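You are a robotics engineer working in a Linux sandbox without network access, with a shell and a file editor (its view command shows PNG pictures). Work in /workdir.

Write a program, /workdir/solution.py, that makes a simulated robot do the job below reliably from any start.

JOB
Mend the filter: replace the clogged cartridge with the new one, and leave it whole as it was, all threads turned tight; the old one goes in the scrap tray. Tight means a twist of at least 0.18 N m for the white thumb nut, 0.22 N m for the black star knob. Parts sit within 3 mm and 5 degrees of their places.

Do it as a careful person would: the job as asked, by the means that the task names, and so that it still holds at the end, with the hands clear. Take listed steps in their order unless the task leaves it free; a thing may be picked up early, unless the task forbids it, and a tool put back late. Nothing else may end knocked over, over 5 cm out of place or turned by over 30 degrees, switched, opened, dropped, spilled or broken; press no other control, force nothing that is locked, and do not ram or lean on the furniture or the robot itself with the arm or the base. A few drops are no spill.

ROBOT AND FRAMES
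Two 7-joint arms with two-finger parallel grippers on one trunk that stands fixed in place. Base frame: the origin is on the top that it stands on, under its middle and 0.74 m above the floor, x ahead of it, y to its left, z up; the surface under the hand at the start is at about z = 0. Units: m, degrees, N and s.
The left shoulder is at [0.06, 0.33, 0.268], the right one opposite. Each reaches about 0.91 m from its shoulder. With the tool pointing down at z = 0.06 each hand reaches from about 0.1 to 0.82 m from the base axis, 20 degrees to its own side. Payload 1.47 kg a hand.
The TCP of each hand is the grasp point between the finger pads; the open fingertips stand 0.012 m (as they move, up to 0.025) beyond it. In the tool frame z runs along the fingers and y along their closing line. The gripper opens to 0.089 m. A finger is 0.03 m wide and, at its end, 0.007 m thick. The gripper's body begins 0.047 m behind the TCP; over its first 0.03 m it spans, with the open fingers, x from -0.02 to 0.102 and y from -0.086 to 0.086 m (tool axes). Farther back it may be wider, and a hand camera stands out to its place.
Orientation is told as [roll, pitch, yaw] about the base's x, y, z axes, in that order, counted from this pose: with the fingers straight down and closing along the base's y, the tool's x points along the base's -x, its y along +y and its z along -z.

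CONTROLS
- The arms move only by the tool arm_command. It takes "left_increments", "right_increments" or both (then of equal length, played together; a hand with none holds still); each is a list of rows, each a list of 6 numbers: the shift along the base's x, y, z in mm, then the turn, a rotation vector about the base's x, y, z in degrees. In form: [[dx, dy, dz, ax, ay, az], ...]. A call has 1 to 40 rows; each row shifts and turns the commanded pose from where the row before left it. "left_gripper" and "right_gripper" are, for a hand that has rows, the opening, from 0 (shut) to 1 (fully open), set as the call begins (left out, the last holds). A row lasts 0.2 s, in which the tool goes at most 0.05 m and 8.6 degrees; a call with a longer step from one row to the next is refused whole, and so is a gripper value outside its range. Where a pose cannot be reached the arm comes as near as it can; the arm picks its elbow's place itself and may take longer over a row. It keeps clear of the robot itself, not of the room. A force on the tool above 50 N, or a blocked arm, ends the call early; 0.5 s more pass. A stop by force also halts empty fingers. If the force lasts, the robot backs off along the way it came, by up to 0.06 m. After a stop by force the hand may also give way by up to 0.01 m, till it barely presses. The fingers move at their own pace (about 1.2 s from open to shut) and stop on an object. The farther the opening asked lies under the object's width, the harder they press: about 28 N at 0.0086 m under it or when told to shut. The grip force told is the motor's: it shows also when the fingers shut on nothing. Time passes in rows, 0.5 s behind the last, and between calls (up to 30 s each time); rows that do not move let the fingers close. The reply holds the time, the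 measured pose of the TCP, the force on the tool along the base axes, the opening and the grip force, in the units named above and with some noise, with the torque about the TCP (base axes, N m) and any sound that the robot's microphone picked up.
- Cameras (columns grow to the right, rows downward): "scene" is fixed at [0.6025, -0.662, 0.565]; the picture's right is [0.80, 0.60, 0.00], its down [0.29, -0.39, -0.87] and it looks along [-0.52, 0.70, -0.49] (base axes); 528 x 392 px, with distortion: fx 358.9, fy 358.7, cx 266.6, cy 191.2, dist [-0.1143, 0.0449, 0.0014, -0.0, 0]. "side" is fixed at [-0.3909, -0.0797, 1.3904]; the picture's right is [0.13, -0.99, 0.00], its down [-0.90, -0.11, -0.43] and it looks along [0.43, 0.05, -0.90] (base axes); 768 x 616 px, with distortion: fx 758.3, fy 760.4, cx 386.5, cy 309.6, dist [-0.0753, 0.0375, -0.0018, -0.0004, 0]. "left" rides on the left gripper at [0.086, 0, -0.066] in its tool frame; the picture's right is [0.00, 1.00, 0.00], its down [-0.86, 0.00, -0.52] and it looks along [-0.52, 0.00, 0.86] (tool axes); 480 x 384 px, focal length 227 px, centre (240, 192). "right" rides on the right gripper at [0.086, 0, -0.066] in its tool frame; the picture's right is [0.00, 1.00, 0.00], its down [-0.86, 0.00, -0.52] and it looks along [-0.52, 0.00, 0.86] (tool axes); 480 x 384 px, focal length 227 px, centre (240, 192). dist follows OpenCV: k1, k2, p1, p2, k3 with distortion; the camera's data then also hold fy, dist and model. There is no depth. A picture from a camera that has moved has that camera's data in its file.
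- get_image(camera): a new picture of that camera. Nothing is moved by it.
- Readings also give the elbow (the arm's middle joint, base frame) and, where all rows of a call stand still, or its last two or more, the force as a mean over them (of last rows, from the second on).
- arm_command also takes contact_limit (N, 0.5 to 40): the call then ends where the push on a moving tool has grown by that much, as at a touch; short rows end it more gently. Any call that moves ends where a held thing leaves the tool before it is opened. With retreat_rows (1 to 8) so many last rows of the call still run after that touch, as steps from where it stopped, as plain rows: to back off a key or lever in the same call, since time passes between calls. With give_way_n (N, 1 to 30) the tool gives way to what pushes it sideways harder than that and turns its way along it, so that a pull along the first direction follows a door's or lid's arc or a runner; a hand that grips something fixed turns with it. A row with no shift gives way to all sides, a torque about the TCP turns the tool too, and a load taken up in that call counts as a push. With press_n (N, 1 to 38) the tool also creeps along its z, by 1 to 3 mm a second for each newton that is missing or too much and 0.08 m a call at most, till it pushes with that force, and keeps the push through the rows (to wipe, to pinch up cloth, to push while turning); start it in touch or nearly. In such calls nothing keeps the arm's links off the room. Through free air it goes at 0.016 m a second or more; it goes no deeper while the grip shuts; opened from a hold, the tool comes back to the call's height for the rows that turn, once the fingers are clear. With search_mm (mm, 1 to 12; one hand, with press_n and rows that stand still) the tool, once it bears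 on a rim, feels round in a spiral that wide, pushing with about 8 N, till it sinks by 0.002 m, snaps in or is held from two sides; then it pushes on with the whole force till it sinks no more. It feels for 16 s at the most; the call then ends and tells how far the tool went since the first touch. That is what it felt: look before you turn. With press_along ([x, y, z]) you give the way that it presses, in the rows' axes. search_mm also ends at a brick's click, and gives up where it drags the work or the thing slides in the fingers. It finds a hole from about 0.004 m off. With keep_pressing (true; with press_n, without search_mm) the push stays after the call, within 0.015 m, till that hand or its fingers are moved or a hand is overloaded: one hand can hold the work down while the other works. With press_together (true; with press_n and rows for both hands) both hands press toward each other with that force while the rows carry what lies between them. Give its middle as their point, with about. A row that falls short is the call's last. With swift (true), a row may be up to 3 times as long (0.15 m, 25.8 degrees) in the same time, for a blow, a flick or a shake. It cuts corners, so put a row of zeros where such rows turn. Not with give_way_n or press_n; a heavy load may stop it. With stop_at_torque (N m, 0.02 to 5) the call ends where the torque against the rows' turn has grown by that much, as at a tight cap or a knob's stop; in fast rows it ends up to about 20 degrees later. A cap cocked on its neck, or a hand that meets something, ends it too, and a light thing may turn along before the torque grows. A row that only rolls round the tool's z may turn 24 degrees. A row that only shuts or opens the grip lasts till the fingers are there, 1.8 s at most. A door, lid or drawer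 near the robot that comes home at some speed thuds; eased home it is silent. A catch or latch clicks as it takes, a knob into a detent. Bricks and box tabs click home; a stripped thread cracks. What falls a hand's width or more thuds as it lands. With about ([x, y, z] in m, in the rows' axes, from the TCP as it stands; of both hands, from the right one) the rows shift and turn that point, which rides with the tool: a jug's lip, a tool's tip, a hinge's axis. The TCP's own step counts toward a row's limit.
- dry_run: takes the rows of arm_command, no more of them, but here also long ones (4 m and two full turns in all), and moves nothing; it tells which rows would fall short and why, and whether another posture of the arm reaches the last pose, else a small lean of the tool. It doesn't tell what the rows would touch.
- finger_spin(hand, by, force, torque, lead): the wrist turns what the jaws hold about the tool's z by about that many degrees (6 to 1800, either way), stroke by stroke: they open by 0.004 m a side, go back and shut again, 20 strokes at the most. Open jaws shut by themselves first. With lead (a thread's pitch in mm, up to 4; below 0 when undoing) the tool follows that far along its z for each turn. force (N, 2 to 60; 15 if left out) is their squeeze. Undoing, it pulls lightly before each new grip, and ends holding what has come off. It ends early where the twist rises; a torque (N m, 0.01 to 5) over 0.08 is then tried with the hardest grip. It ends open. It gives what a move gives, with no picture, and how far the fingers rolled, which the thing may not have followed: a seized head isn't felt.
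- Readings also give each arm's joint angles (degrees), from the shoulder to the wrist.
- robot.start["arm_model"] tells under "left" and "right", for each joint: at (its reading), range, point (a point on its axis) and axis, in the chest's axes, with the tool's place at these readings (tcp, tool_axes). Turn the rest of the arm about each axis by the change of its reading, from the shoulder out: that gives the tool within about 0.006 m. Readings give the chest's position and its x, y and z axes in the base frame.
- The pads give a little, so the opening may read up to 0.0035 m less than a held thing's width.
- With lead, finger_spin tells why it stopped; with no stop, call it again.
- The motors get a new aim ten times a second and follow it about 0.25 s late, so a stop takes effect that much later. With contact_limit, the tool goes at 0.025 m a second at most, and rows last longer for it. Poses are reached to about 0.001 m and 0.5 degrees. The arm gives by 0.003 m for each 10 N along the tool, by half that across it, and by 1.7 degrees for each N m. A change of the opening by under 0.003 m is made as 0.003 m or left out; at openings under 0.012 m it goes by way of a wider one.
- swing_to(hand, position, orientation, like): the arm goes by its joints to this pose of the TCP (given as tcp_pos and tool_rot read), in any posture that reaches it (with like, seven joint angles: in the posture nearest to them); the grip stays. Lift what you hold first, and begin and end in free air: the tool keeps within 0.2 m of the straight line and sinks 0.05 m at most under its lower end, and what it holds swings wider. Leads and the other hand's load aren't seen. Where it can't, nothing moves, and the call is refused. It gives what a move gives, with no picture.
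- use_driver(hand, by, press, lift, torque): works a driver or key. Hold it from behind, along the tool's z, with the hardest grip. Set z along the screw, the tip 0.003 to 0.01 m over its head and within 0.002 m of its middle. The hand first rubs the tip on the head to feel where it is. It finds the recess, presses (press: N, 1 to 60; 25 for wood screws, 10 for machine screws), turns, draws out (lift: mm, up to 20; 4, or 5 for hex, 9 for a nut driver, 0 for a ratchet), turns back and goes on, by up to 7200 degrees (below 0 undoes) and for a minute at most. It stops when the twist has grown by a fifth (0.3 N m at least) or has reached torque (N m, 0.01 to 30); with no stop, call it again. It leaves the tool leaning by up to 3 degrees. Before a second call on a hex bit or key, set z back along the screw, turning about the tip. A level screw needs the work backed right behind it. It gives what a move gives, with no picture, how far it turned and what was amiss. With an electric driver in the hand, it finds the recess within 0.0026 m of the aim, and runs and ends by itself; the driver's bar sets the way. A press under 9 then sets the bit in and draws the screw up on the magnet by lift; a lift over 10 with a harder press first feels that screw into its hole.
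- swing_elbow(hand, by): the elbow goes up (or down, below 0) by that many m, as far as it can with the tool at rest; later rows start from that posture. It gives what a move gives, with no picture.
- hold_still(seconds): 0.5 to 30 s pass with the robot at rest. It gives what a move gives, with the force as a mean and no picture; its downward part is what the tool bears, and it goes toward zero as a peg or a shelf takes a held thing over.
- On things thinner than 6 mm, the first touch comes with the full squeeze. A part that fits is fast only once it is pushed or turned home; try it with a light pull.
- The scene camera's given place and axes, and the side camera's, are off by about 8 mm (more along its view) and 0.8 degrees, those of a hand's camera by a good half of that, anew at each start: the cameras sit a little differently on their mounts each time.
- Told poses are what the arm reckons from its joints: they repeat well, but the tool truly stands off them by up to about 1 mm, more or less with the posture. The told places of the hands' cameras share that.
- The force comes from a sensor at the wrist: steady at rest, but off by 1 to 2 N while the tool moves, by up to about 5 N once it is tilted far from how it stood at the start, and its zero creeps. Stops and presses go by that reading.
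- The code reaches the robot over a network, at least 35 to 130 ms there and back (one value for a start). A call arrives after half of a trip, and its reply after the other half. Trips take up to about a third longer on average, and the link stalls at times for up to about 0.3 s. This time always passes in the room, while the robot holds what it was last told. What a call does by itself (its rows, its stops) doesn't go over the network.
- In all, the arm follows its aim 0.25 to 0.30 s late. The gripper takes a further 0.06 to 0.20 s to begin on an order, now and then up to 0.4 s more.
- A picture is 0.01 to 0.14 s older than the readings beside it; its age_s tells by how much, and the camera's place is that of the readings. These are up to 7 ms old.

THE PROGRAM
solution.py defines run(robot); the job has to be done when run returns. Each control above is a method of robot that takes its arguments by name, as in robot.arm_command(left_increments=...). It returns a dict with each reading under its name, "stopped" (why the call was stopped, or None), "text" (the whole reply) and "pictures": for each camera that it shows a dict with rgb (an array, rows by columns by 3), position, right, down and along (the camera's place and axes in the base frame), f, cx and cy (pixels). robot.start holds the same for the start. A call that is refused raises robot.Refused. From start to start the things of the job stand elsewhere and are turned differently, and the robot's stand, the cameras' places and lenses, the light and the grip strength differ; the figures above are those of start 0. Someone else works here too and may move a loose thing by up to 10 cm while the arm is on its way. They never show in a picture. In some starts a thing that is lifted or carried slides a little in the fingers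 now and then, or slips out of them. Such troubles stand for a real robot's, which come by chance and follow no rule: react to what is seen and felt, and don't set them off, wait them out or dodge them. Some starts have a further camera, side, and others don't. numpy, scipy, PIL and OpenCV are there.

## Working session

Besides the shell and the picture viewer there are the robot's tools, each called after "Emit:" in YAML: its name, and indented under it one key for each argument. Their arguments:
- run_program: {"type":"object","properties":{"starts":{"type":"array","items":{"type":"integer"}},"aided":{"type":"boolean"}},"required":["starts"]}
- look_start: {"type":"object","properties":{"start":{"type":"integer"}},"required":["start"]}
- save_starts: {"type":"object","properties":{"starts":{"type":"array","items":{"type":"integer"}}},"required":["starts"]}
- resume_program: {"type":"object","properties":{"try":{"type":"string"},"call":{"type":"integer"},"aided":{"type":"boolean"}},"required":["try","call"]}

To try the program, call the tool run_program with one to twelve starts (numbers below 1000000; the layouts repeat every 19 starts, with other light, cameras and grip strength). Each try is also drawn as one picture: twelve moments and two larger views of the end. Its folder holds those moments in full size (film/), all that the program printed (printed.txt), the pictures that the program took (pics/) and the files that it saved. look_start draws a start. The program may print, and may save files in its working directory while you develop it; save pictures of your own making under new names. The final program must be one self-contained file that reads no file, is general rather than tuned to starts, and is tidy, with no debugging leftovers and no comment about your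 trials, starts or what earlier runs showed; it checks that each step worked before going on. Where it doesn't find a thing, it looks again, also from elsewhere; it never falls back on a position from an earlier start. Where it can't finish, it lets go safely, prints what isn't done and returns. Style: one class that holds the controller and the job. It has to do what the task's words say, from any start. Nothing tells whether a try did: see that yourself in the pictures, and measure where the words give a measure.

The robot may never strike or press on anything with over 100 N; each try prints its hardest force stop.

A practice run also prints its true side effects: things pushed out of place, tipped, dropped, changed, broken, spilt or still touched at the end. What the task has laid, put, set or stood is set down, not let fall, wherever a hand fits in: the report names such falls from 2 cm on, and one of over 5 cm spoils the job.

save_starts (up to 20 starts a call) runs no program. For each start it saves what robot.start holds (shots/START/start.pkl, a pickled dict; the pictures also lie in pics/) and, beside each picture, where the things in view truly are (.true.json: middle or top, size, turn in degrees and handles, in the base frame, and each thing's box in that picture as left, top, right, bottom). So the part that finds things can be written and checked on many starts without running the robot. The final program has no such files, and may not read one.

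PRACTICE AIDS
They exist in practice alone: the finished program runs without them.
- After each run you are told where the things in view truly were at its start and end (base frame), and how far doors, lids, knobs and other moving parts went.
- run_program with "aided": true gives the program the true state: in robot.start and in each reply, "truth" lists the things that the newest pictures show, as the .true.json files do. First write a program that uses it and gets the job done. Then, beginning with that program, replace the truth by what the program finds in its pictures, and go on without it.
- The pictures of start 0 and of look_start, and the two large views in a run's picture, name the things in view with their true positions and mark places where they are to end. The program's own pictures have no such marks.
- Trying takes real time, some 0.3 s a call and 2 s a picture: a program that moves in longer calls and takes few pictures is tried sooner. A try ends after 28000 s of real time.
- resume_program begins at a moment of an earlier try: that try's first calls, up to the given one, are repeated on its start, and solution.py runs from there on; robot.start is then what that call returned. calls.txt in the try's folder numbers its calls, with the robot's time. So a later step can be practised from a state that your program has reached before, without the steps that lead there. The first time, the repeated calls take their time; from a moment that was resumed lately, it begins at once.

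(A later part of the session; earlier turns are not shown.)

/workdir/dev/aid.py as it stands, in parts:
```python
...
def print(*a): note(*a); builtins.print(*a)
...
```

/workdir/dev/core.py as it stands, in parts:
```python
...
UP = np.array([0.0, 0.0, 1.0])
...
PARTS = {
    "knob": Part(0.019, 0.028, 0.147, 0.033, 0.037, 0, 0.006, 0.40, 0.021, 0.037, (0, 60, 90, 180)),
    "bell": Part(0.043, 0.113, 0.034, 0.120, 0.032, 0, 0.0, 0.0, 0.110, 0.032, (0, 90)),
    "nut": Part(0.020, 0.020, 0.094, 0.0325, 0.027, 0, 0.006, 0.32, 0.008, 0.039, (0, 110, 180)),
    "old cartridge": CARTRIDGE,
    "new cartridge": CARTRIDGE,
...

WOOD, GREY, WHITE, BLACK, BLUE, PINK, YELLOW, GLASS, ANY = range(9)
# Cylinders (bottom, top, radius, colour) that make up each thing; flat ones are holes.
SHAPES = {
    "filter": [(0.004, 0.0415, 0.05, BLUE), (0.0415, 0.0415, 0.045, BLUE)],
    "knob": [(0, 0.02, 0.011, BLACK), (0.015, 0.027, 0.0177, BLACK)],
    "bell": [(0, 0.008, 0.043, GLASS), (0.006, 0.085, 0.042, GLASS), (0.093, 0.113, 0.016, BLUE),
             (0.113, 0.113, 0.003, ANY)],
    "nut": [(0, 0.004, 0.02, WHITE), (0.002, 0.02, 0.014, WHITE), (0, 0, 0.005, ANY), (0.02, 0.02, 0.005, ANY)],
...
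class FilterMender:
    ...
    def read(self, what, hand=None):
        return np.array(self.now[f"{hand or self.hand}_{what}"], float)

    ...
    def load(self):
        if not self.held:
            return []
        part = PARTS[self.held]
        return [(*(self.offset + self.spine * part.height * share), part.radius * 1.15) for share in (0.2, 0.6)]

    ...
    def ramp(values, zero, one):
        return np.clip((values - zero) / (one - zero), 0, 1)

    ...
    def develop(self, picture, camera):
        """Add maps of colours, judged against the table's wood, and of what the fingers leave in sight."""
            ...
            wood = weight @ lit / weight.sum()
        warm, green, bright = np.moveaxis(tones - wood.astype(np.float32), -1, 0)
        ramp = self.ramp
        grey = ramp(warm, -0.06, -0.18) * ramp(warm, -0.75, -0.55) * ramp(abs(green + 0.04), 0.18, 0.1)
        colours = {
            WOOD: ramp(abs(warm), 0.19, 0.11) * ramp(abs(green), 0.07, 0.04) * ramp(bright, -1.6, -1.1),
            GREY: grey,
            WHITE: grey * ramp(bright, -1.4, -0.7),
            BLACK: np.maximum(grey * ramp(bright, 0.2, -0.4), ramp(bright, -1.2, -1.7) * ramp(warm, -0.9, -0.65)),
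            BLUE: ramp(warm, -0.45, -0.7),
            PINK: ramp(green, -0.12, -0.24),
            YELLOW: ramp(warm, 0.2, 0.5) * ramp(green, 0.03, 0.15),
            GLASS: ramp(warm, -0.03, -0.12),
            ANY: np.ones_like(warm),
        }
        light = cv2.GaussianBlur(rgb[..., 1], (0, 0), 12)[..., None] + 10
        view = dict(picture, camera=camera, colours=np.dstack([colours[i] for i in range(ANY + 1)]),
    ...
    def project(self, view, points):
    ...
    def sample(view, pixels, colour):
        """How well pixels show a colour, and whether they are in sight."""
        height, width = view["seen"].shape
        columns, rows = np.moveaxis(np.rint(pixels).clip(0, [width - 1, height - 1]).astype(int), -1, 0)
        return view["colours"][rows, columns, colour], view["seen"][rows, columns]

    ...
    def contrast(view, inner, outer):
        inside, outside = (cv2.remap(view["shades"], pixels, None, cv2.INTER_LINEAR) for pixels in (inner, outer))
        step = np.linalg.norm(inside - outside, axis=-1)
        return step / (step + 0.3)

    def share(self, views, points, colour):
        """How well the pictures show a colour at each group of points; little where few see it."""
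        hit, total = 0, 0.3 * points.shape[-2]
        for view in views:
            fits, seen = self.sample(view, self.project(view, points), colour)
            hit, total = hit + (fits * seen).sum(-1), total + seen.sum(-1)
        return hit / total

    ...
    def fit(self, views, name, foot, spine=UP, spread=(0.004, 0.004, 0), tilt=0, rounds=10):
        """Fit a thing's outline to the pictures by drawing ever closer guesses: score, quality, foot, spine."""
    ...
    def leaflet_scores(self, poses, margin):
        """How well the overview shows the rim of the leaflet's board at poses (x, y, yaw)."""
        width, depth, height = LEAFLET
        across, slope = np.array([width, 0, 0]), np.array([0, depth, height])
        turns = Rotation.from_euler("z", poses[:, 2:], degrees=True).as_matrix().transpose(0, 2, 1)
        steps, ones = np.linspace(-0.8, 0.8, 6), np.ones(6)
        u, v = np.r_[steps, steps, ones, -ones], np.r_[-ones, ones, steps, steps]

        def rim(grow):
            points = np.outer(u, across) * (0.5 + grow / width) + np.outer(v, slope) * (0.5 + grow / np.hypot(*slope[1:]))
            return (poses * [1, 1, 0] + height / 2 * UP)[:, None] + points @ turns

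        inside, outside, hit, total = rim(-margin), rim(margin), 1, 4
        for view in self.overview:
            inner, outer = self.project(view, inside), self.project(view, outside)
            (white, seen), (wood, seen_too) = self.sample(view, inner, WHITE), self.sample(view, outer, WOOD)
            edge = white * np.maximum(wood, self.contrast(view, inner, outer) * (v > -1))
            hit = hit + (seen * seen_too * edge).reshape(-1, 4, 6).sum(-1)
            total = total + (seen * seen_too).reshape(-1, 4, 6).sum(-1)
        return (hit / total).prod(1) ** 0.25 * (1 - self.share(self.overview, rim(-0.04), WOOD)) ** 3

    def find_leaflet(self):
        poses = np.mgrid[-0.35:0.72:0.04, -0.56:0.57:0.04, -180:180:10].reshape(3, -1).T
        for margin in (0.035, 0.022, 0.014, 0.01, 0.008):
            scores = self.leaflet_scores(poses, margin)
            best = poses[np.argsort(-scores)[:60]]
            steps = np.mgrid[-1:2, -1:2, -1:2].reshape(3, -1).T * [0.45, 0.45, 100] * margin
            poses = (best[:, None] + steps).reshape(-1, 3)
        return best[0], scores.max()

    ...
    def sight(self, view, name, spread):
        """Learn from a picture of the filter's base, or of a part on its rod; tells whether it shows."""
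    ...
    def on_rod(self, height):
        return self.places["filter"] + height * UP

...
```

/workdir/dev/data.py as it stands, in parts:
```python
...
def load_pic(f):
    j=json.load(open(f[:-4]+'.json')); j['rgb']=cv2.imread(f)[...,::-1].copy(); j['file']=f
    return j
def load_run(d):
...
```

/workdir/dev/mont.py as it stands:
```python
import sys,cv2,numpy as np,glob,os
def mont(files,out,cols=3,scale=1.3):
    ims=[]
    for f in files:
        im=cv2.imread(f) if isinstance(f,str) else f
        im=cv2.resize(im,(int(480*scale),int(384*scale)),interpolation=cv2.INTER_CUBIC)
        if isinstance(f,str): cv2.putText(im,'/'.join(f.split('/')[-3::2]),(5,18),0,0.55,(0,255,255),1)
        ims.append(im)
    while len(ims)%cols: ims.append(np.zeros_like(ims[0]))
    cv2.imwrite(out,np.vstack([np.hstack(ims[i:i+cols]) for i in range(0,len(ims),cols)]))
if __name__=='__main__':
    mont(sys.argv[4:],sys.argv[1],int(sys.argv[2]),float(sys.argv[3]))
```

```bash
cd /workdir; for d in runs/026_* runs/027_*; do echo "$d $(grep leaflet $d/notes.txt | tail -1 | sed 's/np.float64//; s/array//' | cut -c1-130) | $(grep 'spots tray' $d/notes.txt | tail -1 | cut -c20-52)| $(grep 'spots filter' $d/notes.txt | tail -1 | cut -c22-90) | $(grep -c 'True' $d/notes.txt) $(grep sight $d/notes.txt | tail -1 | cut -c30-)"; done; python3 dev/mont.py v/a.png 4 0.8 runs/026_start4/pics/00[1-4]*.png $(ls runs/026_start4/pics/0{0[5-9],[1-9]?}*.png | head -8)
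```

```text
runs/026_start0     34.5 leaflet (([  0.4482,  -0.1636, -90.3   ]), (0.681571110356319)) ([0.468, -0.165, 0.133], -90.0) |  [([245.0, 310.0, 10.0], 0.95), (|  [([221.0, -26.0, 30.0], 0.55), ([-60.0, 16.0, 30.0], 0.34)] [0.22, - | 6 22 [219.9 -30.1   0. ] [-6.2  4.1  1.2  9.8 -1.1  2. ]
runs/026_start10     34.9 leaflet (([  0.4707,  -0.0499, -54.9   ]), (0.6365990983632084)) ([0.481, -0.04, 0.133], -54.0) |  [([30.0, 171.0, 10.0], 0.82), ([|  [([248.0, -81.0, 30.0], 0.56), ([-66.0, -1.0, 30.0], 0.38)] [0.247,  | 6 27 [246.9 -78.4   0. ] [ 2.4 -0.9 10.2  1.3  5.   2.1]
runs/026_start2     35.4 leaflet (([  0.4482,  -0.112 , -93.9   ]), (0.6540049246853458)) ([0.47, -0.115, 0.133], -94.0) |  [([242.0, 308.0, 10.0], 0.92), (|  [([221.0, -32.0, 30.0], 0.57), ([-63.0, 10.0, 30.0], 0.35)] [0.22, - | 6 25 [221.  -30.6   0. ] [ 4.3  5.4 -3.5 15.1  4.6  0.7]
runs/026_start3     35.0 leaflet (([   0.4442,   -0.3483, -108.3   ]), (0.5371335757113046)) ([0.462, -0.34, 0.133], -108.0) |  [([244.0, 300.0, 10.0], 0.96), (|  [([218.0, -40.0, 30.0], 0.44), ([-59.0, 12.0, 30.0], 0.33)] [0.22, - | 5 .19 [220.3 -30.1   0. ] [ 1.7  5.4 -2.7 12.5  4.4  1.7]
runs/026_start4     34.6 leaflet (([ -0.2025,  -0.04  , 127.4   ]), (0.5625328436512186)) None |  [([401.0, -312.0, 10.0], 0.96), |  [([179.0, -58.0, 30.0], 0.51), ([-59.0, -0.0, 30.0], 0.31)] [0.177,  | 6 28 [176.8 -64.1   0. ] [-2.9 -0.4  0.1  8.6 -2.9 -3.2]
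runs/026_start5     34.5 leaflet (([  0.4622,  -0.1039, -94.1   ]), (0.6654564816356493)) ([0.479, -0.108, 0.133], -94.0) |  [([242.0, 312.0, 10.0], 0.94), (|  [([219.0, -29.0, 30.0], 0.57), ([-62.0, 12.0, 30.0], 0.32)] [0.22, - | 6 22 [219.2 -29.9   0. ] [-0.3  1.6  4.6  4.6 -6.2 -1.3]
runs/026_start6     34.2 leaflet (([  0.4338,  -0.3438, -82.7   ]), (0.6212275284214869)) ([0.464, -0.34, 0.133], -82.0) |  [([240.0, 306.0, 10.0], 0.88), (|  [([215.0, -32.0, 30.0], 0.49), ([-65.0, 8.0, 30.0], 0.34)] [0.22, -0 | 5 .2 [219.2 -30.6   0. ] [3.6 4.8 1.2 3.5 2.9 0.8]
runs/026_start7     35.8 leaflet (([  0.4617,  -0.1942, -97.4   ]), (0.6970839201550292)) ([0.481, -0.198, 0.133], -96.0) |  [([246.0, 302.0, 10.0], 0.95), (|  [([221.0, -34.0, 30.0], 0.56), ([-268.0, 465.0, 30.0], 0.35)] [0.22, | 6 23 [219.9 -30.5   0. ] [ 4.2 -0.4 -1.1  2.5  1.7  0.5]
runs/026_start8     30.5 leaflet (([   0.4679,   -0.1892, -102.9   ]), (0.5773997485004654)) ([0.493, -0.199, 0.133], -104.0) |  [([244.0, 357.0, 10.0], 0.95), (|  [([220.0, 23.0, 30.0], 0.62), ([-103.0, -317.0, 30.0], 0.33)] [0.22, | 5 .2 [220.1  18.6   0. ] [-2.2  2.3  1.8  2.3 -3.8 -1.5]
runs/026_start9     35.0 leaflet (([  0.4694,   0.0104, -36.3   ]), (0.63138119967897)) ([0.489, 0.025, 0.133], -37.0) |  [([24.0, 170.0, 10.0], 0.92), ([|  [([242.0, -77.0, 30.0], 0.63), ([-65.0, -1.0, 30.0], 0.37)] [0.247,  | 6 26 [246.4 -77.7   0. ] [3.8 3.6 2.3 3.1 2.5 0.8]
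runs/027_start11     36.7 leaflet (([   0.4846,   -0.174 , -104.1   ]), (0.6782546200720344)) ([0.504, -0.178, 0.133], -103.0) |  [([242.0, 310.0, 10.0], 0.97), (|  [([218.0, -30.0, 30.0], 0.58), ([-61.0, -11.0, 30.0], 0.35)] [0.22,  | 6 26 [218.9 -29.9   0. ] [-5.8  1.8  6.   3.5 -0.2  3. ]
runs/027_start12     34.9 leaflet (([  0.4379,  -0.3137, -97.3   ]), (0.5753270296359763)) ([0.459, -0.321, 0.133], -97.0) |  [([248.0, 305.0, 10.0], 0.99), (|  [([220.0, -26.0, 30.0], 0.51), ([-63.0, 0.0, 30.0], 0.37)] [0.22, -0 | 6 23 [219.2 -30.1   0. ] [-1.3  2.9 -6.8 14.6 -5.1 -2. ]
runs/027_start13     34.6 leaflet (([  0.5444,  -0.072 , -61.1   ]), (0.7344677258550953)) ([0.565, -0.059, 0.133], -61.0) |  [([29.0, 174.0, 10.0], 0.85), ([|  [([246.0, -80.0, 30.0], 0.6), ([-218.0, 473.0, 30.0], 0.35)] [0.247, | 6 26 [247.7 -77.9   0. ] [-1.9  3.1 12.3  2.8 -3.6  0.7]
runs/027_start14     35.3 leaflet (([  0.4658,  -0.2045, -90.4   ]), (0.6521764692246088)) ([0.488, -0.201, 0.133], -90.0) |  [([245.0, 304.0, 10.0], 0.94), (|  [([220.0, -36.0, 30.0], 0.54), ([-245.0, 426.0, 30.0], 0.49)] [0.22, | 6 27 [220.1 -31.7   0. ] [-3.   8.8  0.6  6.4  1.3  3.2]
runs/027_start15     35.6 leaflet (([  0.4258,  -0.2607, -93.3   ]), (0.7133684120234265)) ([0.445, -0.264, 0.133], -94.0) |  [([243.0, 304.0, 10.0], 0.99), (|  [([218.0, -32.0, 30.0], 0.52), ([-181.0, 13.0, 30.0], 0.42)] [0.22,  | 6 3 [220.2 -29.5   0. ] [-2.9  7.5 -2.5 11.5  3.5  3.2]
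runs/027_start16     35.0 leaflet (([  0.458 ,   0.0221, -45.3   ]), (0.6838983777601059)) ([0.468, 0.04, 0.133], -46.0) |  [([31.0, 173.0, 10.0], 0.83), ([|  [([249.0, -79.0, 30.0], 0.44), ([-63.0, -0.0, 30.0], 0.31)] [0.247,  | 6 26 [248.2 -77.6   0. ] [ 0.8  7.4 -1.6 14.   3.1  2.2]
runs/027_start17     35.3 leaflet (([   0.4136,   -0.2346, -101.9   ]), (0.6535603696828032)) ([0.436, -0.232, 0.133], -103.0) |  [([245.0, 352.0, 10.0], 0.95), (|  [([219.0, 18.0, 30.0], 0.61), ([-60.0, -1.0, 30.0], 0.31)] [0.22, 0. | 5 .2 [218.6  18.4   0. ] [ 1.   3.6  1.3 10.3  4.2  2. ]
runs/027_start18     34.8 leaflet (([  0.4064,  -0.3425, -89.8   ]), (0.4875170863911196)) ([0.426, -0.335, 0.133], -91.0) |  [([245.0, 302.0, 10.0], 0.9), ([|  [([220.0, -32.0, 30.0], 0.56), ([-63.0, 19.0, 30.0], 0.37)] [0.22, - | 5 .18 [219.2 -30.3   0. ] [-0.4  1.6 -4.3 11.   3.7  3.9]
runs/027_start23     35.0 leaflet (([ -0.1918,  -0.0594, 130.    ]), (0.5409052062284814)) None |  [([401.0, -320.0, 10.0], 0.95), |  [([172.0, -56.0, 30.0], 0.44), ([-61.0, -5.0, 30.0], 0.41)] [0.177,  | 6 3 [177.7 -61.7   0. ] [ 3.   4.1  2.4 13.6  8.7  2.2]
```

View /workdir/v/a.png

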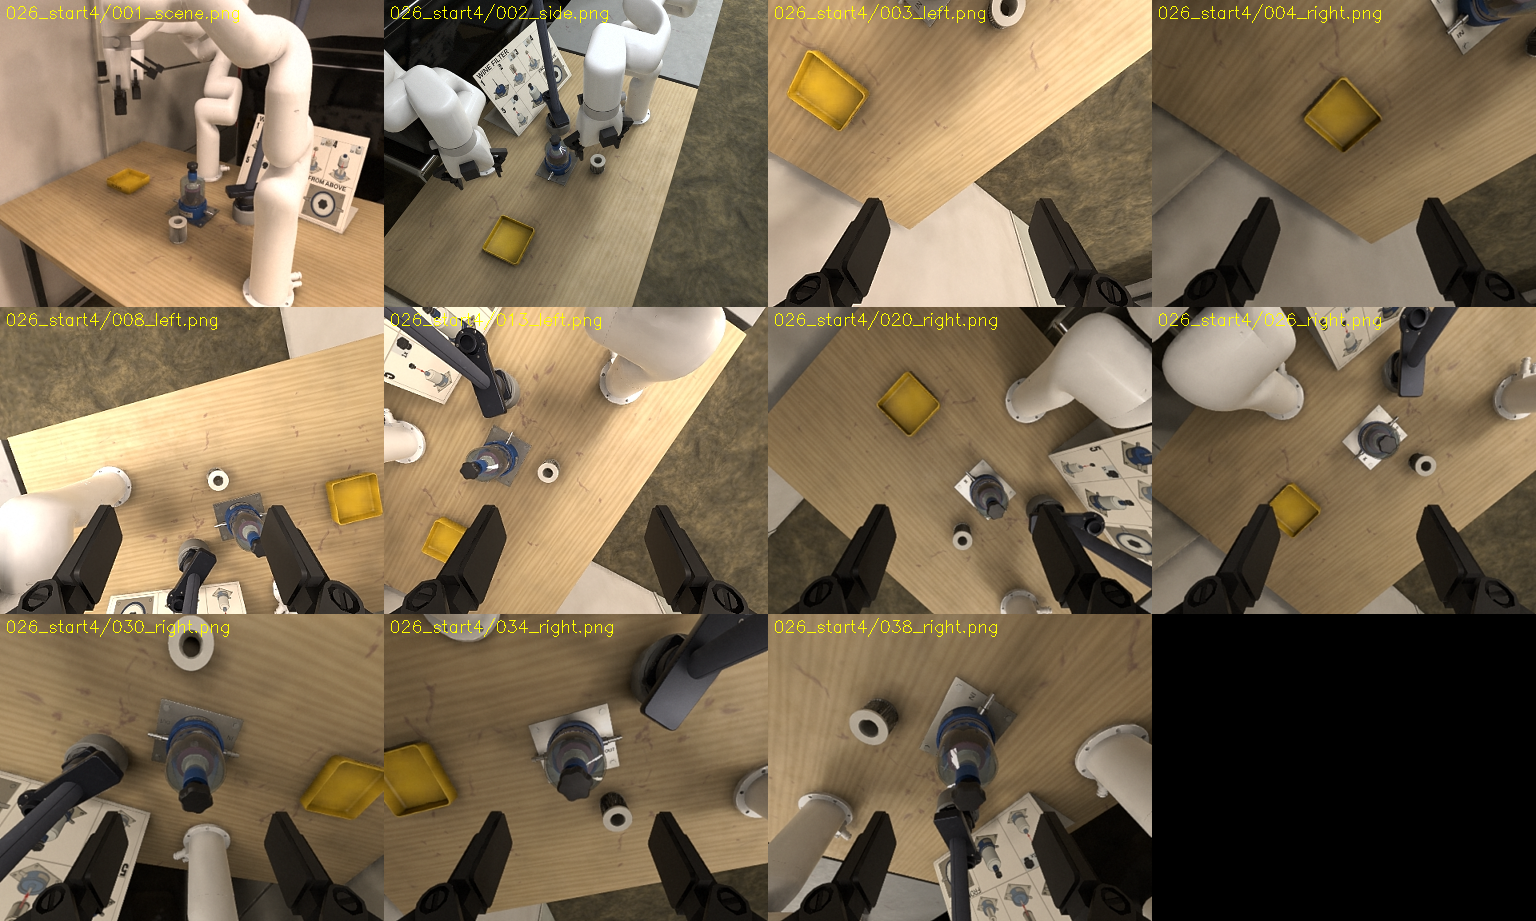

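```bash
cd /workdir; cat > dev/replay.py <<'E'
import sys,pickle,importlib,time; sys.path.insert(0,'/workdir/dev')
from data import *
import core
from core import *
class Fake:
    Refused=KeyError
    def __init__(s,start): s.start=start
def mender(d):
    n=int(d.split('start')[-1]); st=pickle.load(open(f'/workdir/shots/{n%19}/start.pkl','rb'))
    return core.FilterMender(Fake(st))
def view(m,e,pic=None):
    m.now.update(e['now']); p=pic or load_pic(e['file'])
    return m.develop(p,e['cam'])
def truth(L):
    T={}
    for e in L:
        for k,t in e['T'].items(): T.setdefault(k,t)
    return T
def draw(m,v,name,foot,spine=UP,im=None,col=(0,255,0)):
    im=v['rgb'][...,::-1].copy() if im is None else im
    a=np.cross(spine,[1,0,0.01]); a/=np.linalg.norm(a); b=np.cross(spine,a); t=np.linspace(0,2*np.pi,40)[:,None]
    for lo,hi,r,c in SHAPES[name]:
        for z in (lo,hi):
            for p in m.project(v,foot+spine*z+r*(np.cos(t)*a+np.sin(t)*b)): cv2.circle(im,(int(round(p[0])),int(round(p[1]))),0,col,-1)
    return im
SURVEYS=sorted(glob.glob('/workdir/runs/02[567]_*'))
E
cat > dev/t_leaf.py <<'E'
from replay import *
for d in SURVEYS:
    L=load_run(d); m=mender(d); T=truth(L)
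    k=[i for i,e in enumerate(L) if e['now']['time']<40 ]
    m.overview=[view(m,L[i]) for i in k]
    t0=time.time(); p,s=m.find_leaflet(); dt=time.time()-t0
    poses = np.mgrid[-0.35:0.72:0.04, -0.56:0.57:0.04, -180:180:10].reshape(3, -1).T
    poses=poses[(np.linalg.norm(poses[:,:2]-p[:2],axis=1)>0.13)|(abs((poses[:,2]-p[2]+180)%360-180)>35)]
    for margin in (0.035, 0.022, 0.014, 0.01, 0.008):
        scores = m.leaflet_scores(poses, margin)
        best = poses[np.argsort(-scores)[:60]]
        steps = np.mgrid[-1:2, -1:2, -1:2].reshape(3, -1).T * [0.45, 0.45, 100] * margin
        poses = (best[:, None] + steps).reshape(-1, 3)
    t=T.get('leaflet')
    if t:
        y=np.radians(t['yaw']); c=np.array(t['centre'][:2])+0.02*np.array([np.sin(y),-np.cos(y)])
        err=((p[:2]-c)*1000).round(),round(p[2]-t['yaw'])
    else: err=p
    print(d[-11:],len(k),err,round(s,2),'second',best[0].round(2),round(scores.max(),2),round(dt,1))
E
cd dev; python3 t_leaf.py
```

```text
/025_start1 8 (array([ 3., -2.]), 3) 0.37 second [-0.38 -0.12 -1.4 ] 0.29 4.6
/026_start0 8 (array([0., 1.]), 0) 0.68 second [  0.54  -0.33 -52.2 ] 0.29 4.0
026_start10 8 (array([6., 2.]), -1) 0.64 second [-0.34  0.32 43.9 ] 0.34 2.8
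/026_start2 8 (array([-2.,  2.]), 0) 0.65 second [  -0.39   -0.36 -172.7 ] 0.34 3.9
/026_start3 8 (array([  1., -14.]), 0) 0.54 second [-0.19  0.48 60.9 ] 0.36 2.9
/026_start4 8 (array([-5., 11.]), -1) 0.56 second [-0.18  0.59 42.6 ] 0.33 4.5
/026_start5 8 (array([3., 3.]), 0) 0.67 second [-0.28  0.01 88.6 ] 0.32 3.6
/026_start6 8 (array([-10.,  -1.]), -1) 0.62 second [ -0.39   0.04 129.6 ] 0.33 3.2
/026_start7 8 (array([1., 2.]), -1) 0.7 second [  -0.12    0.52 -180.8 ] 0.26 4.2
/026_start8 8 (array([-6.,  5.]), 1) 0.58 second [  -0.22    0.52 -154.7 ] 0.34 2.9
/026_start9 8 (array([-8.,  1.]), 1) 0.63 second [ -0.19  -0.5  -28.9 ] 0.35 3.2
027_start11 8 (array([ 0., -0.]), -1) 0.68 second [  0.56  -0.31 -55.1 ] 0.33 3.9
027_start12 8 (array([-1.,  5.]), 0) 0.58 second [  0.51  -0.47 -63.9 ] 0.32 4.1
027_start13 8 (array([-3., -3.]), 0) 0.73 second [ -0.16  -0.53 -27.1 ] 0.35 2.7
027_start14 8 (array([-2., -4.]), 0) 0.65 second [  0.56  -0.42 -40.2 ] 0.36 2.7
027_start15 8 (array([1., 2.]), 1) 0.71 second [  0.51  -0.38 -57.3 ] 0.32 2.9
027_start16 8 (array([ 4., -4.]), 1) 0.68 second [  0.51   0.11 159.2 ] 0.28 3.5
027_start17 8 (array([-3., -7.]), 1) 0.65 second [  0.52  -0.21 -60.3 ] 0.31 4.0
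027_start18 8 (array([ 0., -8.]), 1) 0.49 second [-0.31  0.45 61.3 ] 0.35 3.7
027_start23 8 (array([ 5., -9.]), 2) 0.54 second [ -0.24  -0.16 175.9 ] 0.34 2.8
```

```bash
cd /workdir; grep -h sight runs/027_start23/notes.txt runs/027_start14/notes.txt runs/026_start8/notes.txt runs/027_start17/notes.txt; python3 - <<'E'
import json
for d in ('027_start23','027_start14','026_start8','027_start17'):
    l=[json.loads(x) for x in open(f'/workdir/runs/{d}/log.jsonl')][-1]
    print([ (t['name'],t['centre']) for t in l['truth'] if 'knob' in t['name']])
E
```

```text
    56.8 sight knob True 0.52 [174.2 -57.6   0. ] [ 0.  -0.4  0.7  0.4  0.  -0. ]
    56.8 sight filter True 0.3 [174.4 -58.    0. ] [-0.   0.2 -0.3  3.5  2.8  1.7]
    56.8 sight knob True 0.52 [176.9 -61.9   0. ] [3.7 2.  1.8 3.8 4.6 0.8]
    56.8 sight filter True 0.24 [177.7 -61.6   0. ] [ 3.4  3.3  1.5 10.8  7.8  1.1]
    56.8 sight knob True 0.49 [177.7 -61.7   0. ] [ 3.1  4.   2.7 13.2  8.5  1.8]
    56.8 sight filter True 0.3 [177.7 -61.7   0. ] [ 3.   4.1  2.4 13.6  8.7  2.2]
    56.8 sight knob True 0.49 [227.5 -24.8   0. ] [-0.  -0.9  1.6  0.8 -0.  -0. ]
    56.8 sight filter True 0.25 [227.2 -25.4   0. ] [ 0.   0.6 -0.9  8.9  0.1  0.1]
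    56.8 sight knob True 0.53 [218.1 -32.    0. ] [-4.   8.   1.7  3.6 -2.1  0.9]
    56.8 sight filter True 0.29 [218.8 -32.    0. ] [-3.9  8.8  1.   7.5  0.1  1.2]
    56.8 sight knob True 0.49 [219.7 -31.8   0. ] [-2.8  9.1  0.2  7.7 -0.7 -1.2]
    56.8 sight filter True 0.27 [220.1 -31.7   0. ] [-3.   8.8  0.6  6.4  1.3  3.2]
    57.6 sight knob True 0.52 [219.6  14.6   0. ] [-0.  -0.6  1.1  0.6 -0.  -0. ]
    57.6 sight filter True 0.32 [220.2  14.9   0. ] [ 0.  -0.4  0.6  3.  -4.8 -2.9]
    57.6 sight knob True 0.5 [220.   18.9   0. ] [-1.7  2.3  2.   1.4 -5.5 -2.4]
    57.6 sight filter True 0.31 [220.   18.7   0. ] [-2.   2.3  1.7  2.2 -4.  -2.2]
    57.6 sight knob True 0.49 [220.1  18.6   0. ] [-2.2  2.3  1.8  2.3 -3.8 -1.5]
    57.6 sight filter False 0.2 [220.1  18.6   0. ] [-2.2  2.3  1.8  2.3 -3.8 -1.5]
    59.2 sight knob True 0.5 [221.4  17.3   0. ] [ 0.  -0.4  0.8  0.4  0.   0. ]
    59.2 sight filter True 0.31 [220.8  17.5   0. ] [-0.   0.2 -0.4  3.4  3.   1.8]
    59.2 sight knob True 0.53 [217.8  18.9   0. ] [1.7 2.5 1.7 3.2 3.9 1.4]
    59.2 sight filter True 0.31 [218.6  18.5   0. ] [ 1.1  3.8  1.3 10.6  4.1  1.6]
    59.2 sight knob True 0.48 [218.6  18.4   0. ] [ 1.   3.6  1.3 10.3  4.2  2. ]
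    59.2 sight filter False 0.2 [218.6  18.4   0. ] [ 1.   3.6  1.3 10.3  4.2  2. ]
[('black star knob', [0.177, -0.064, 0.161])]
[('black star knob', [0.22, -0.03, 0.161])]
[('black star knob', [0.22, 0.02, 0.161])]
[('black star knob', [0.22, 0.02, 0.161])]
```

```bash
cd /workdir; python3 - <<'E'
import re
s=open('dev/core.py').read()
old=s[s.index("        inside, outside, hit, total = rim(-margin)"):s.index("    def find_leaflet")]
new='''        inside, outside, hit, total = rim(-margin), rim(margin), 1, 4
        normals = np.cross(across, slope) @ turns
        for view in self.overview:
            inner, outer = self.project(view, inside), self.project(view, outside)
            (pale, seen), (wood, seen_too) = self.sample(view, inner, PALE), self.sample(view, outer, WOOD)
            edge = pale * np.maximum(wood, self.contrast(view, inner, outer) * (v > -1))
            seen = seen * seen_too * (((view["position"] - inside[:, 0]) * normals).sum(1, keepdims=True) > 0.01)
            hit = hit + (seen * edge).reshape(-1, 4, 6).sum(-1)
            total = total + seen.reshape(-1, 4, 6).sum(-1)
        return (hit / total).prod(1) ** 0.25 * (1 - self.share(self.overview, rim(-0.04), WOOD)) ** 3

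'''
s=s.replace(old,new)
s=s.replace("WOOD, GREY, WHITE, BLACK, BLUE, PINK, YELLOW, GLASS, ANY = range(9)","WOOD, GREY, WHITE, PALE, BLACK, BLUE, PINK, YELLOW, GLASS, ANY = range(10)")
s=s.replace("""            BLACK: np.maximum(grey""","""            PALE: ramp(warm, -0.05, -0.12) * ramp(warm, -0.75, -0.55) * ramp(bright, -0.9, -0.4),
            BLACK: np.maximum(grey""")
open('dev/core.py','w').write(s)
E
cd dev; python3 t_leaf.py
```

```text
/025_start1 8 (array([3., 3.]), 2) 0.44 second [  -0.37    0.28 -158.1 ] 0.35 3.6
/026_start0 8 (array([-2.,  4.]), -1) 0.72 second [ -0.38   0.58 -65.3 ] 0.35 3.2
026_start10 8 (array([5., 2.]), -1) 0.64 second [-0.34  0.32 43.5 ] 0.34 3.0
/026_start2 8 (array([-0., -3.]), 0) 0.65 second [ 0.51 -0.15 57.1 ] 0.35 2.7
/026_start3 8 (array([-5., -6.]), -2) 0.55 second [-0.19  0.48 60.9 ] 0.34 2.7
/026_start4 8 (array([-3., 10.]), 0) 0.57 second [-0.22 -0.11 -6.1 ] 0.34 3.4
/026_start5 8 (array([0., 2.]), 0) 0.67 second [ 0.52 -0.13 50.1 ] 0.34 3.1
/026_start6 8 (array([-10.,  -1.]), -1) 0.62 second [  -0.39   -0.39 -164.3 ] 0.33 3.5
/026_start7 8 (array([1., 2.]), -1) 0.7 second [ -0.24   0.51 -87.8 ] 0.33 2.7
/026_start8 8 (array([-4.,  5.]), 0) 0.64 second [-0.22  0.59 56.7 ] 0.32 3.3
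/026_start9 8 (array([-8.,  2.]), 1) 0.64 second [ 0.69 -0.01 10.1 ] 0.34 3.0
027_start11 8 (array([ 0., -0.]), -1) 0.67 second [  0.58  -0.4  -30.8 ] 0.36 3.0
027_start12 8 (array([1., 3.]), -1) 0.58 second [   0.55   -0.39 -166.4 ] 0.31 3.6
027_start13 8 (array([-3., -3.]), 0) 0.73 second [ -0.07   0.39 150.1 ] 0.32 3.2
027_start14 8 (array([-4., -4.]), 0) 0.66 second [ 0.53 -0.21 66.7 ] 0.4 3.7
027_start15 8 (array([1., 2.]), 1) 0.73 second [-0.27  0.57 90.2 ] 0.31 2.7
027_start16 8 (array([ 2., -4.]), 0) 0.7 second [  0.51   0.08 134.7 ] 0.4 3.1
027_start17 8 (array([-3., -7.]), 1) 0.64 second [  0.52  -0.19 140.  ] 0.32 3.1
027_start18 8 (array([ 4., -6.]), 0) 0.53 second [-0.27  0.47 85.9 ] 0.32 4.5
027_start23 8 (array([ 4., -7.]), 2) 0.55 second [  -0.29   -0.07 -121.8 ] 0.36 3.4
```

```bash
cd /workdir/dev; cat > t1.py <<'E'
from replay import *
from mont import mont
d=SURVEYS[0]; L=load_run(d); m=mender(d); ims=[]
for i in (1,3,5,6):
    v=view(m,L[i]); c=v['colours']
    ims+=[v['rgb'][...,::-1].copy(),(np.dstack([c[...,PALE],c[...,WOOD],c[...,WHITE]*0])*255).astype(np.uint8)]
mont(ims,'../v/a.png',4,0.8)
E
python3 t1.py
```

```text
(no output)
```

View /workdir/v/a.png

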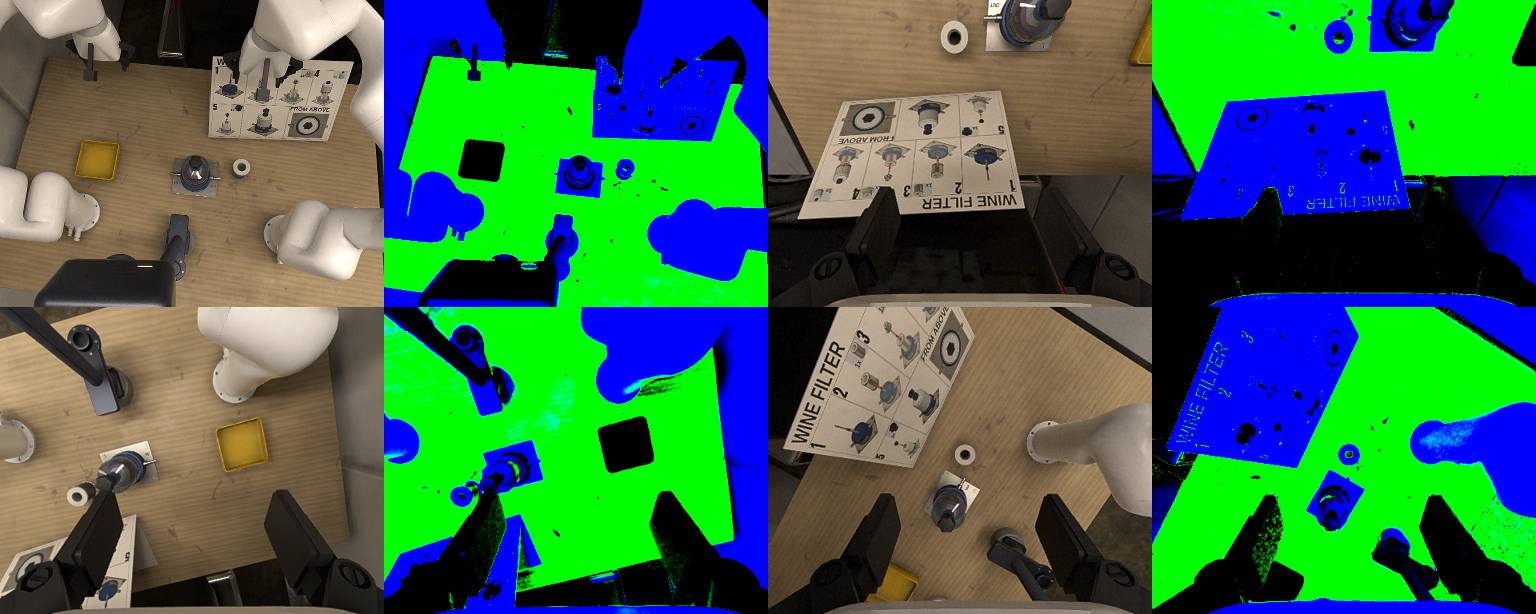

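```bash
cd /workdir; python3 - <<'E'
s=open('dev/core.py').read()
s=s.replace("WOOD, GREY, WHITE, PALE, BLACK, BLUE, PINK, YELLOW, GLASS, ANY = range(10)","WOOD, GREY, WHITE, BLACK, BLUE, PINK, YELLOW, GLASS, ANY = range(9)")
s=s.replace("""            PALE: ramp(warm, -0.05, -0.12) * ramp(warm, -0.75, -0.55) * ramp(bright, -0.9, -0.4),
""","")
s=s.replace("(pale, seen)","(white, seen)").replace("inner, PALE)","inner, WHITE)").replace("edge = pale *","edge = white *")
s=s.replace("""        for margin in (0.035, 0.022, 0.014, 0.01, 0.008):
            scores = self.leaflet_scores(poses, margin)""","""        for margin in (0.035, 0.022, 0.014, 0.008):
            scores = self.leaflet_scores(poses, max(margin, 0.016))""")
open('dev/core.py','w').write(s)
s=open('dev/t_leaf.py').read()
s=s.replace("(0.035, 0.022, 0.014, 0.01, 0.008)","(0.035, 0.022, 0.014, 0.008)").replace("poses, margin)","poses, max(margin,0.016))")
open('dev/t_leaf.py','w').write(s)
E
cd dev; python3 t_leaf.py
```

```text
/025_start1 8 (array([3., 3.]), 2) 0.51 second [  -0.36    0.28 -158.7 ] 0.35 4.4
/026_start0 8 (array([2., 5.]), 0) 0.75 second [ -0.37   0.59 -65.7 ] 0.37 2.8
026_start10 8 (array([-0., -9.]), -1) 0.75 second [-0.34  0.32 48.7 ] 0.39 2.9
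/026_start2 8 (array([-4.,  4.]), -3) 0.73 second [ 0.49 -0.15 47.8 ] 0.39 3.3
/026_start3 8 (array([-3., -4.]), -3) 0.63 second [-0.18  0.48 61.3 ] 0.39 2.5
/026_start4 8 (array([ 4., 17.]), -1) 0.62 second [-0.22 -0.11 -2.7 ] 0.4 2.6
/026_start5 8 (array([-3., -4.]), 1) 0.75 second [ 0.52 -0.13 39.2 ] 0.39 2.5
/026_start6 8 (array([-4.,  5.]), -1) 0.71 second [  0.59  -0.52 -27.9 ] 0.39 2.7
/026_start7 8 (array([  5., -10.]), 0) 0.79 second [  -0.37    0.33 -162.2 ] 0.32 3.3
/026_start8 8 (array([-6.,  0.]), 1) 0.73 second [-0.23  0.59 54.9 ] 0.36 2.9
/026_start9 8 (array([-3., -3.]), 0) 0.73 second [  0.49   0.06 143.6 ] 0.41 2.9
027_start11 8 (array([-7.,  1.]), -2) 0.7 second [  0.57  -0.4  -31.4 ] 0.41 3.5
027_start12 8 (array([ 5., -7.]), 0) 0.67 second [   0.54   -0.38 -167.8 ] 0.39 3.1
027_start13 8 (array([-2., -5.]), 0) 0.79 second [   0.56    0.12 -136.5 ] 0.39 3.4
027_start14 8 (array([6., 1.]), 1) 0.69 second [ 0.53 -0.2  66.5 ] 0.43 3.3
027_start15 8 (array([ 1., -2.]), 1) 0.76 second [ 0.46 -0.26 96.4 ] 0.39 3.0
027_start16 8 (array([ 2., -0.]), 0) 0.76 second [  0.51   0.08 137.3 ] 0.45 3.0
027_start17 8 (array([ 3., -3.]), -1) 0.75 second [  0.52  -0.21 -61.3 ] 0.38 4.4
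027_start18 8 (array([-6.,  0.]), 1) 0.68 second [-0.29  0.47 82.1 ] 0.4 5.3
027_start23 8 (array([  4., -10.]), 3) 0.64 second [-0.2  -0.11 -6.5 ] 0.42 5.9
```

```bash
cd /workdir/dev; cat > t1.py <<'E'
from replay import *
from mont import mont
d=SURVEYS[0]; L=load_run(d); m=mender(d); ims=[]
for e in L[-3:]:
    m.mount_error={h:np.array(x) for h,x in e['mount'].items()}
    v=view(m,e); c=v['colours']
    r=m.fit([v],'new cartridge',np.array([0.256,-0.177,0]))
    print(r)
    ims+=[draw(m,v,'new cartridge',r[2]),(np.dstack([c[...,GREY],c[...,WOOD],c[...,WHITE]])*255*(0.5+0.5*v['seen'][...,None])).astype(np.uint8), (np.dstack([c[...,GLASS]]*3)*255).astype(np.uint8)]
mont(ims,'../v/a.png',3,1)
E
python3 t1.py
```

```text
(np.float64(226.09950790355728), np.float64(0.4144563792341976), array([ 0.2547, -0.1769,  0.    ]), array([0., 0., 1.]))
(np.float64(207.7783070680118), np.float64(0.3630241017936659), array([ 0.2532, -0.1755,  0.    ]), array([0., 0., 1.]))
(np.float64(183.26507847759603), np.float64(0.32654696107864717), array([ 0.2549, -0.1762,  0.    ]), array([0., 0., 1.]))
```

View /workdir/v/a.png

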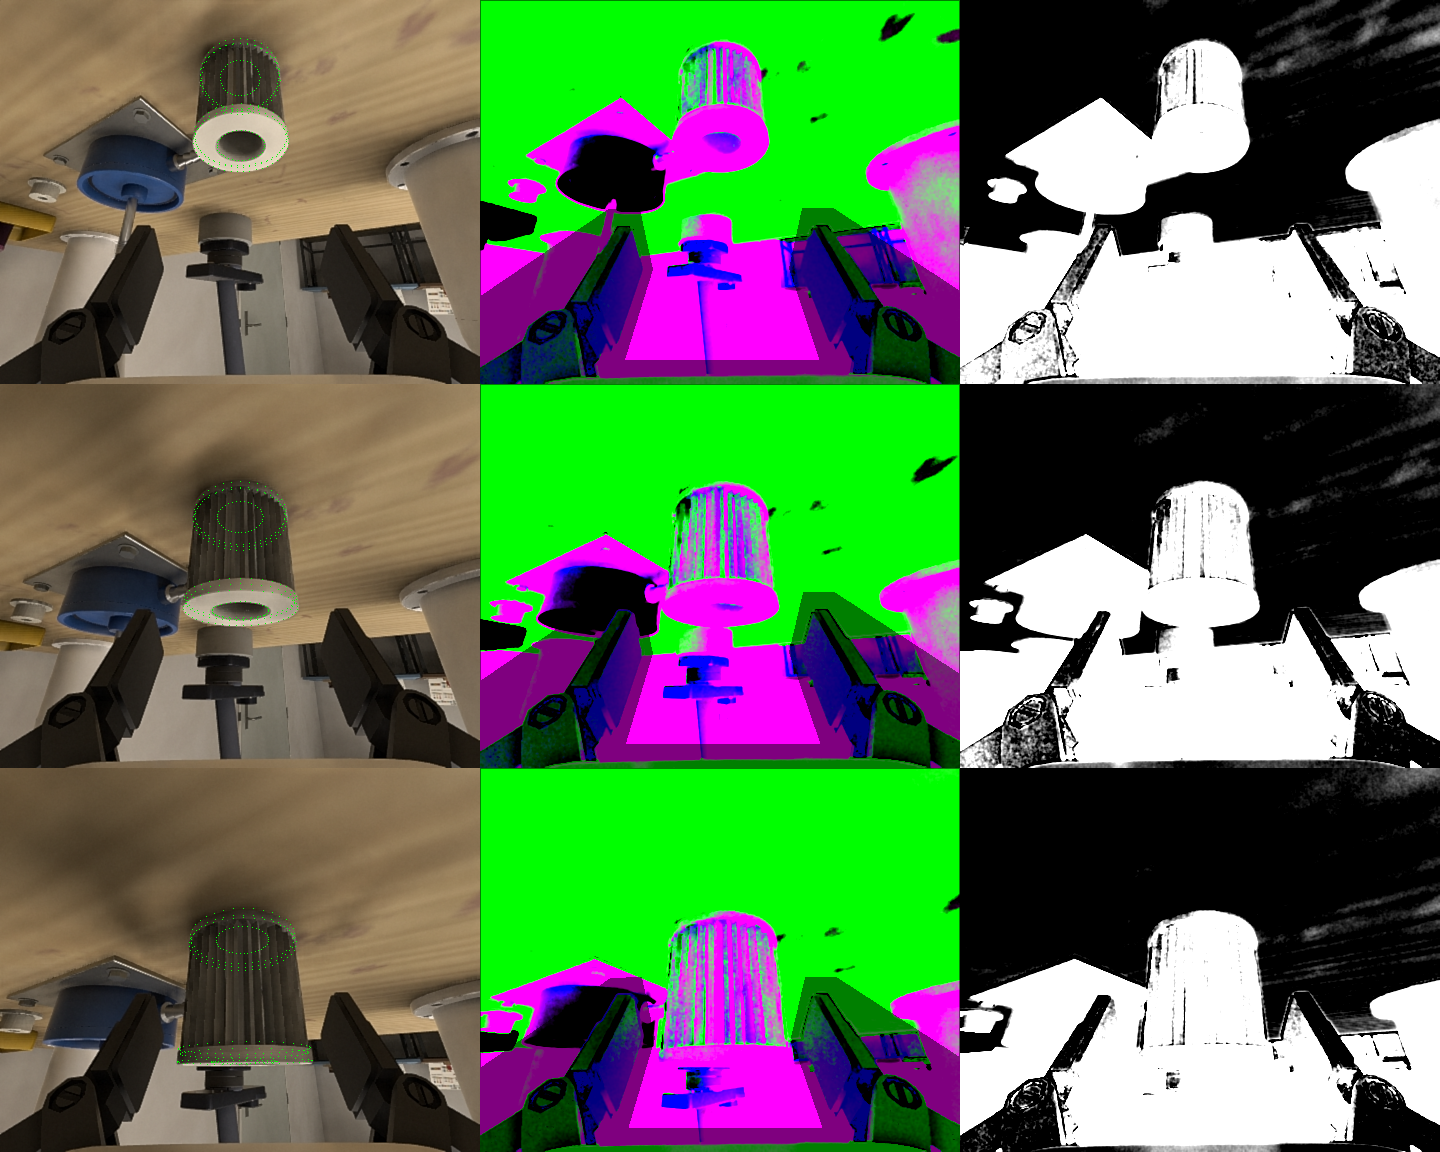

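```bash
cd /workdir/dev; python3 - <<'E'
import pickle,numpy as np
np.set_printoptions(precision=1,suppress=True,linewidth=200)
c=pickle.load(open('cal.pkl','rb'))
for k,v in c.items(): print(k,np.array(v)*1000 if not isinstance(v,dict) else v)
E
cat > t_cal.py <<'E'
from replay import *
import sys
def run(names,d):
    L=load_run(d); m=mender(d); T=truth(L)
    k=[i for i,e in enumerate(L) if e['now']['time']>(90 if '025' in d else 40)][:3]
    m.hand=L[k[0]]['cam']; views=[view(m,L[i]) for i in k]
    rod=np.r_[T['black star knob']['centre'][:2],0]
    m.places={'filter':rod+[.003,-.004,0]}
    m.places.update({n:m.on_rod(p.seat) for n,p in PARTS.items() if n!='new cartridge'})
    for spread in (0.008,0.003):
        m.evidence[m.hand]=[]
        for v in views:
            for n in names: m.sight(v,n,spread)
    return np.r_[(m.places['filter']-rod)[:2],m.mount_error[m.hand]]*1000
np.set_printoptions(precision=1)
for names in (['knob','filter'],['knob'],['bell'],['knob','bell']):
    R=np.array([run(names,d) for d in SURVEYS])
    print(names,'mean',R.mean(0),'sd',R.std(0),'dist',np.sort(np.linalg.norm(R[:,:2],axis=1))[[10,-3,-2,-1]])
E
python3 t_cal.py
```

```text
023_start4 [ 1.2 -3.8 -0.4  1.8 -7.1  2.4]
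024_start1 [-1.7  6.2  0.8  2.6  3.9  5. ]
024_start6 [ 4.4  2.5  1.1 -3.9 -1.7 -2.1]
024_start7 [ 4.1 -1.8 -1.   0.4  3.6  1.6]
024_start8 [  0.8   0.7   1.8  -7.8 -23.7   1.8]
024_start11 [-6.6 -1.   6.9 -1.3  2.9 -1.2]
024_start12 [-2.3 -0.9 -9.8  3.3 -4.  -7.1]
['knob', 'filter'] mean [-0.2 -0.2 -0.2  3.6  1.1  7.6  1.7  1.5] sd [0.7 0.8 3.1 2.8 4.4 5.1 4.1 2.2] dist [0.9 1.7 2.2 2.4]
['knob'] mean [-0.3 -0.4  0.   2.2  3.3 -1.   0.3 -0.2] sd [0.6 0.9 3.1 2.1 3.2 1.8 2.4 0.4] dist [0.9 1.5 2.4 2.4]
['bell'] mean [-0.3 -0.5  0.   1.7 -0.6 -1.2  0.  -0.1] sd [1.8 1.8 2.9 1.7 3.1 1.6 2.6 0.3] dist [1.7 3.  5.5 7.6]
['knob', 'bell'] mean [-0.3 -0.4 -0.   2.2  2.1 -0.7  0.7 -0.2] sd [0.7 0.9 3.1 2.3 3.9 3.4 2.9 1.1] dist [1.  2.1 2.1 2.7]
```

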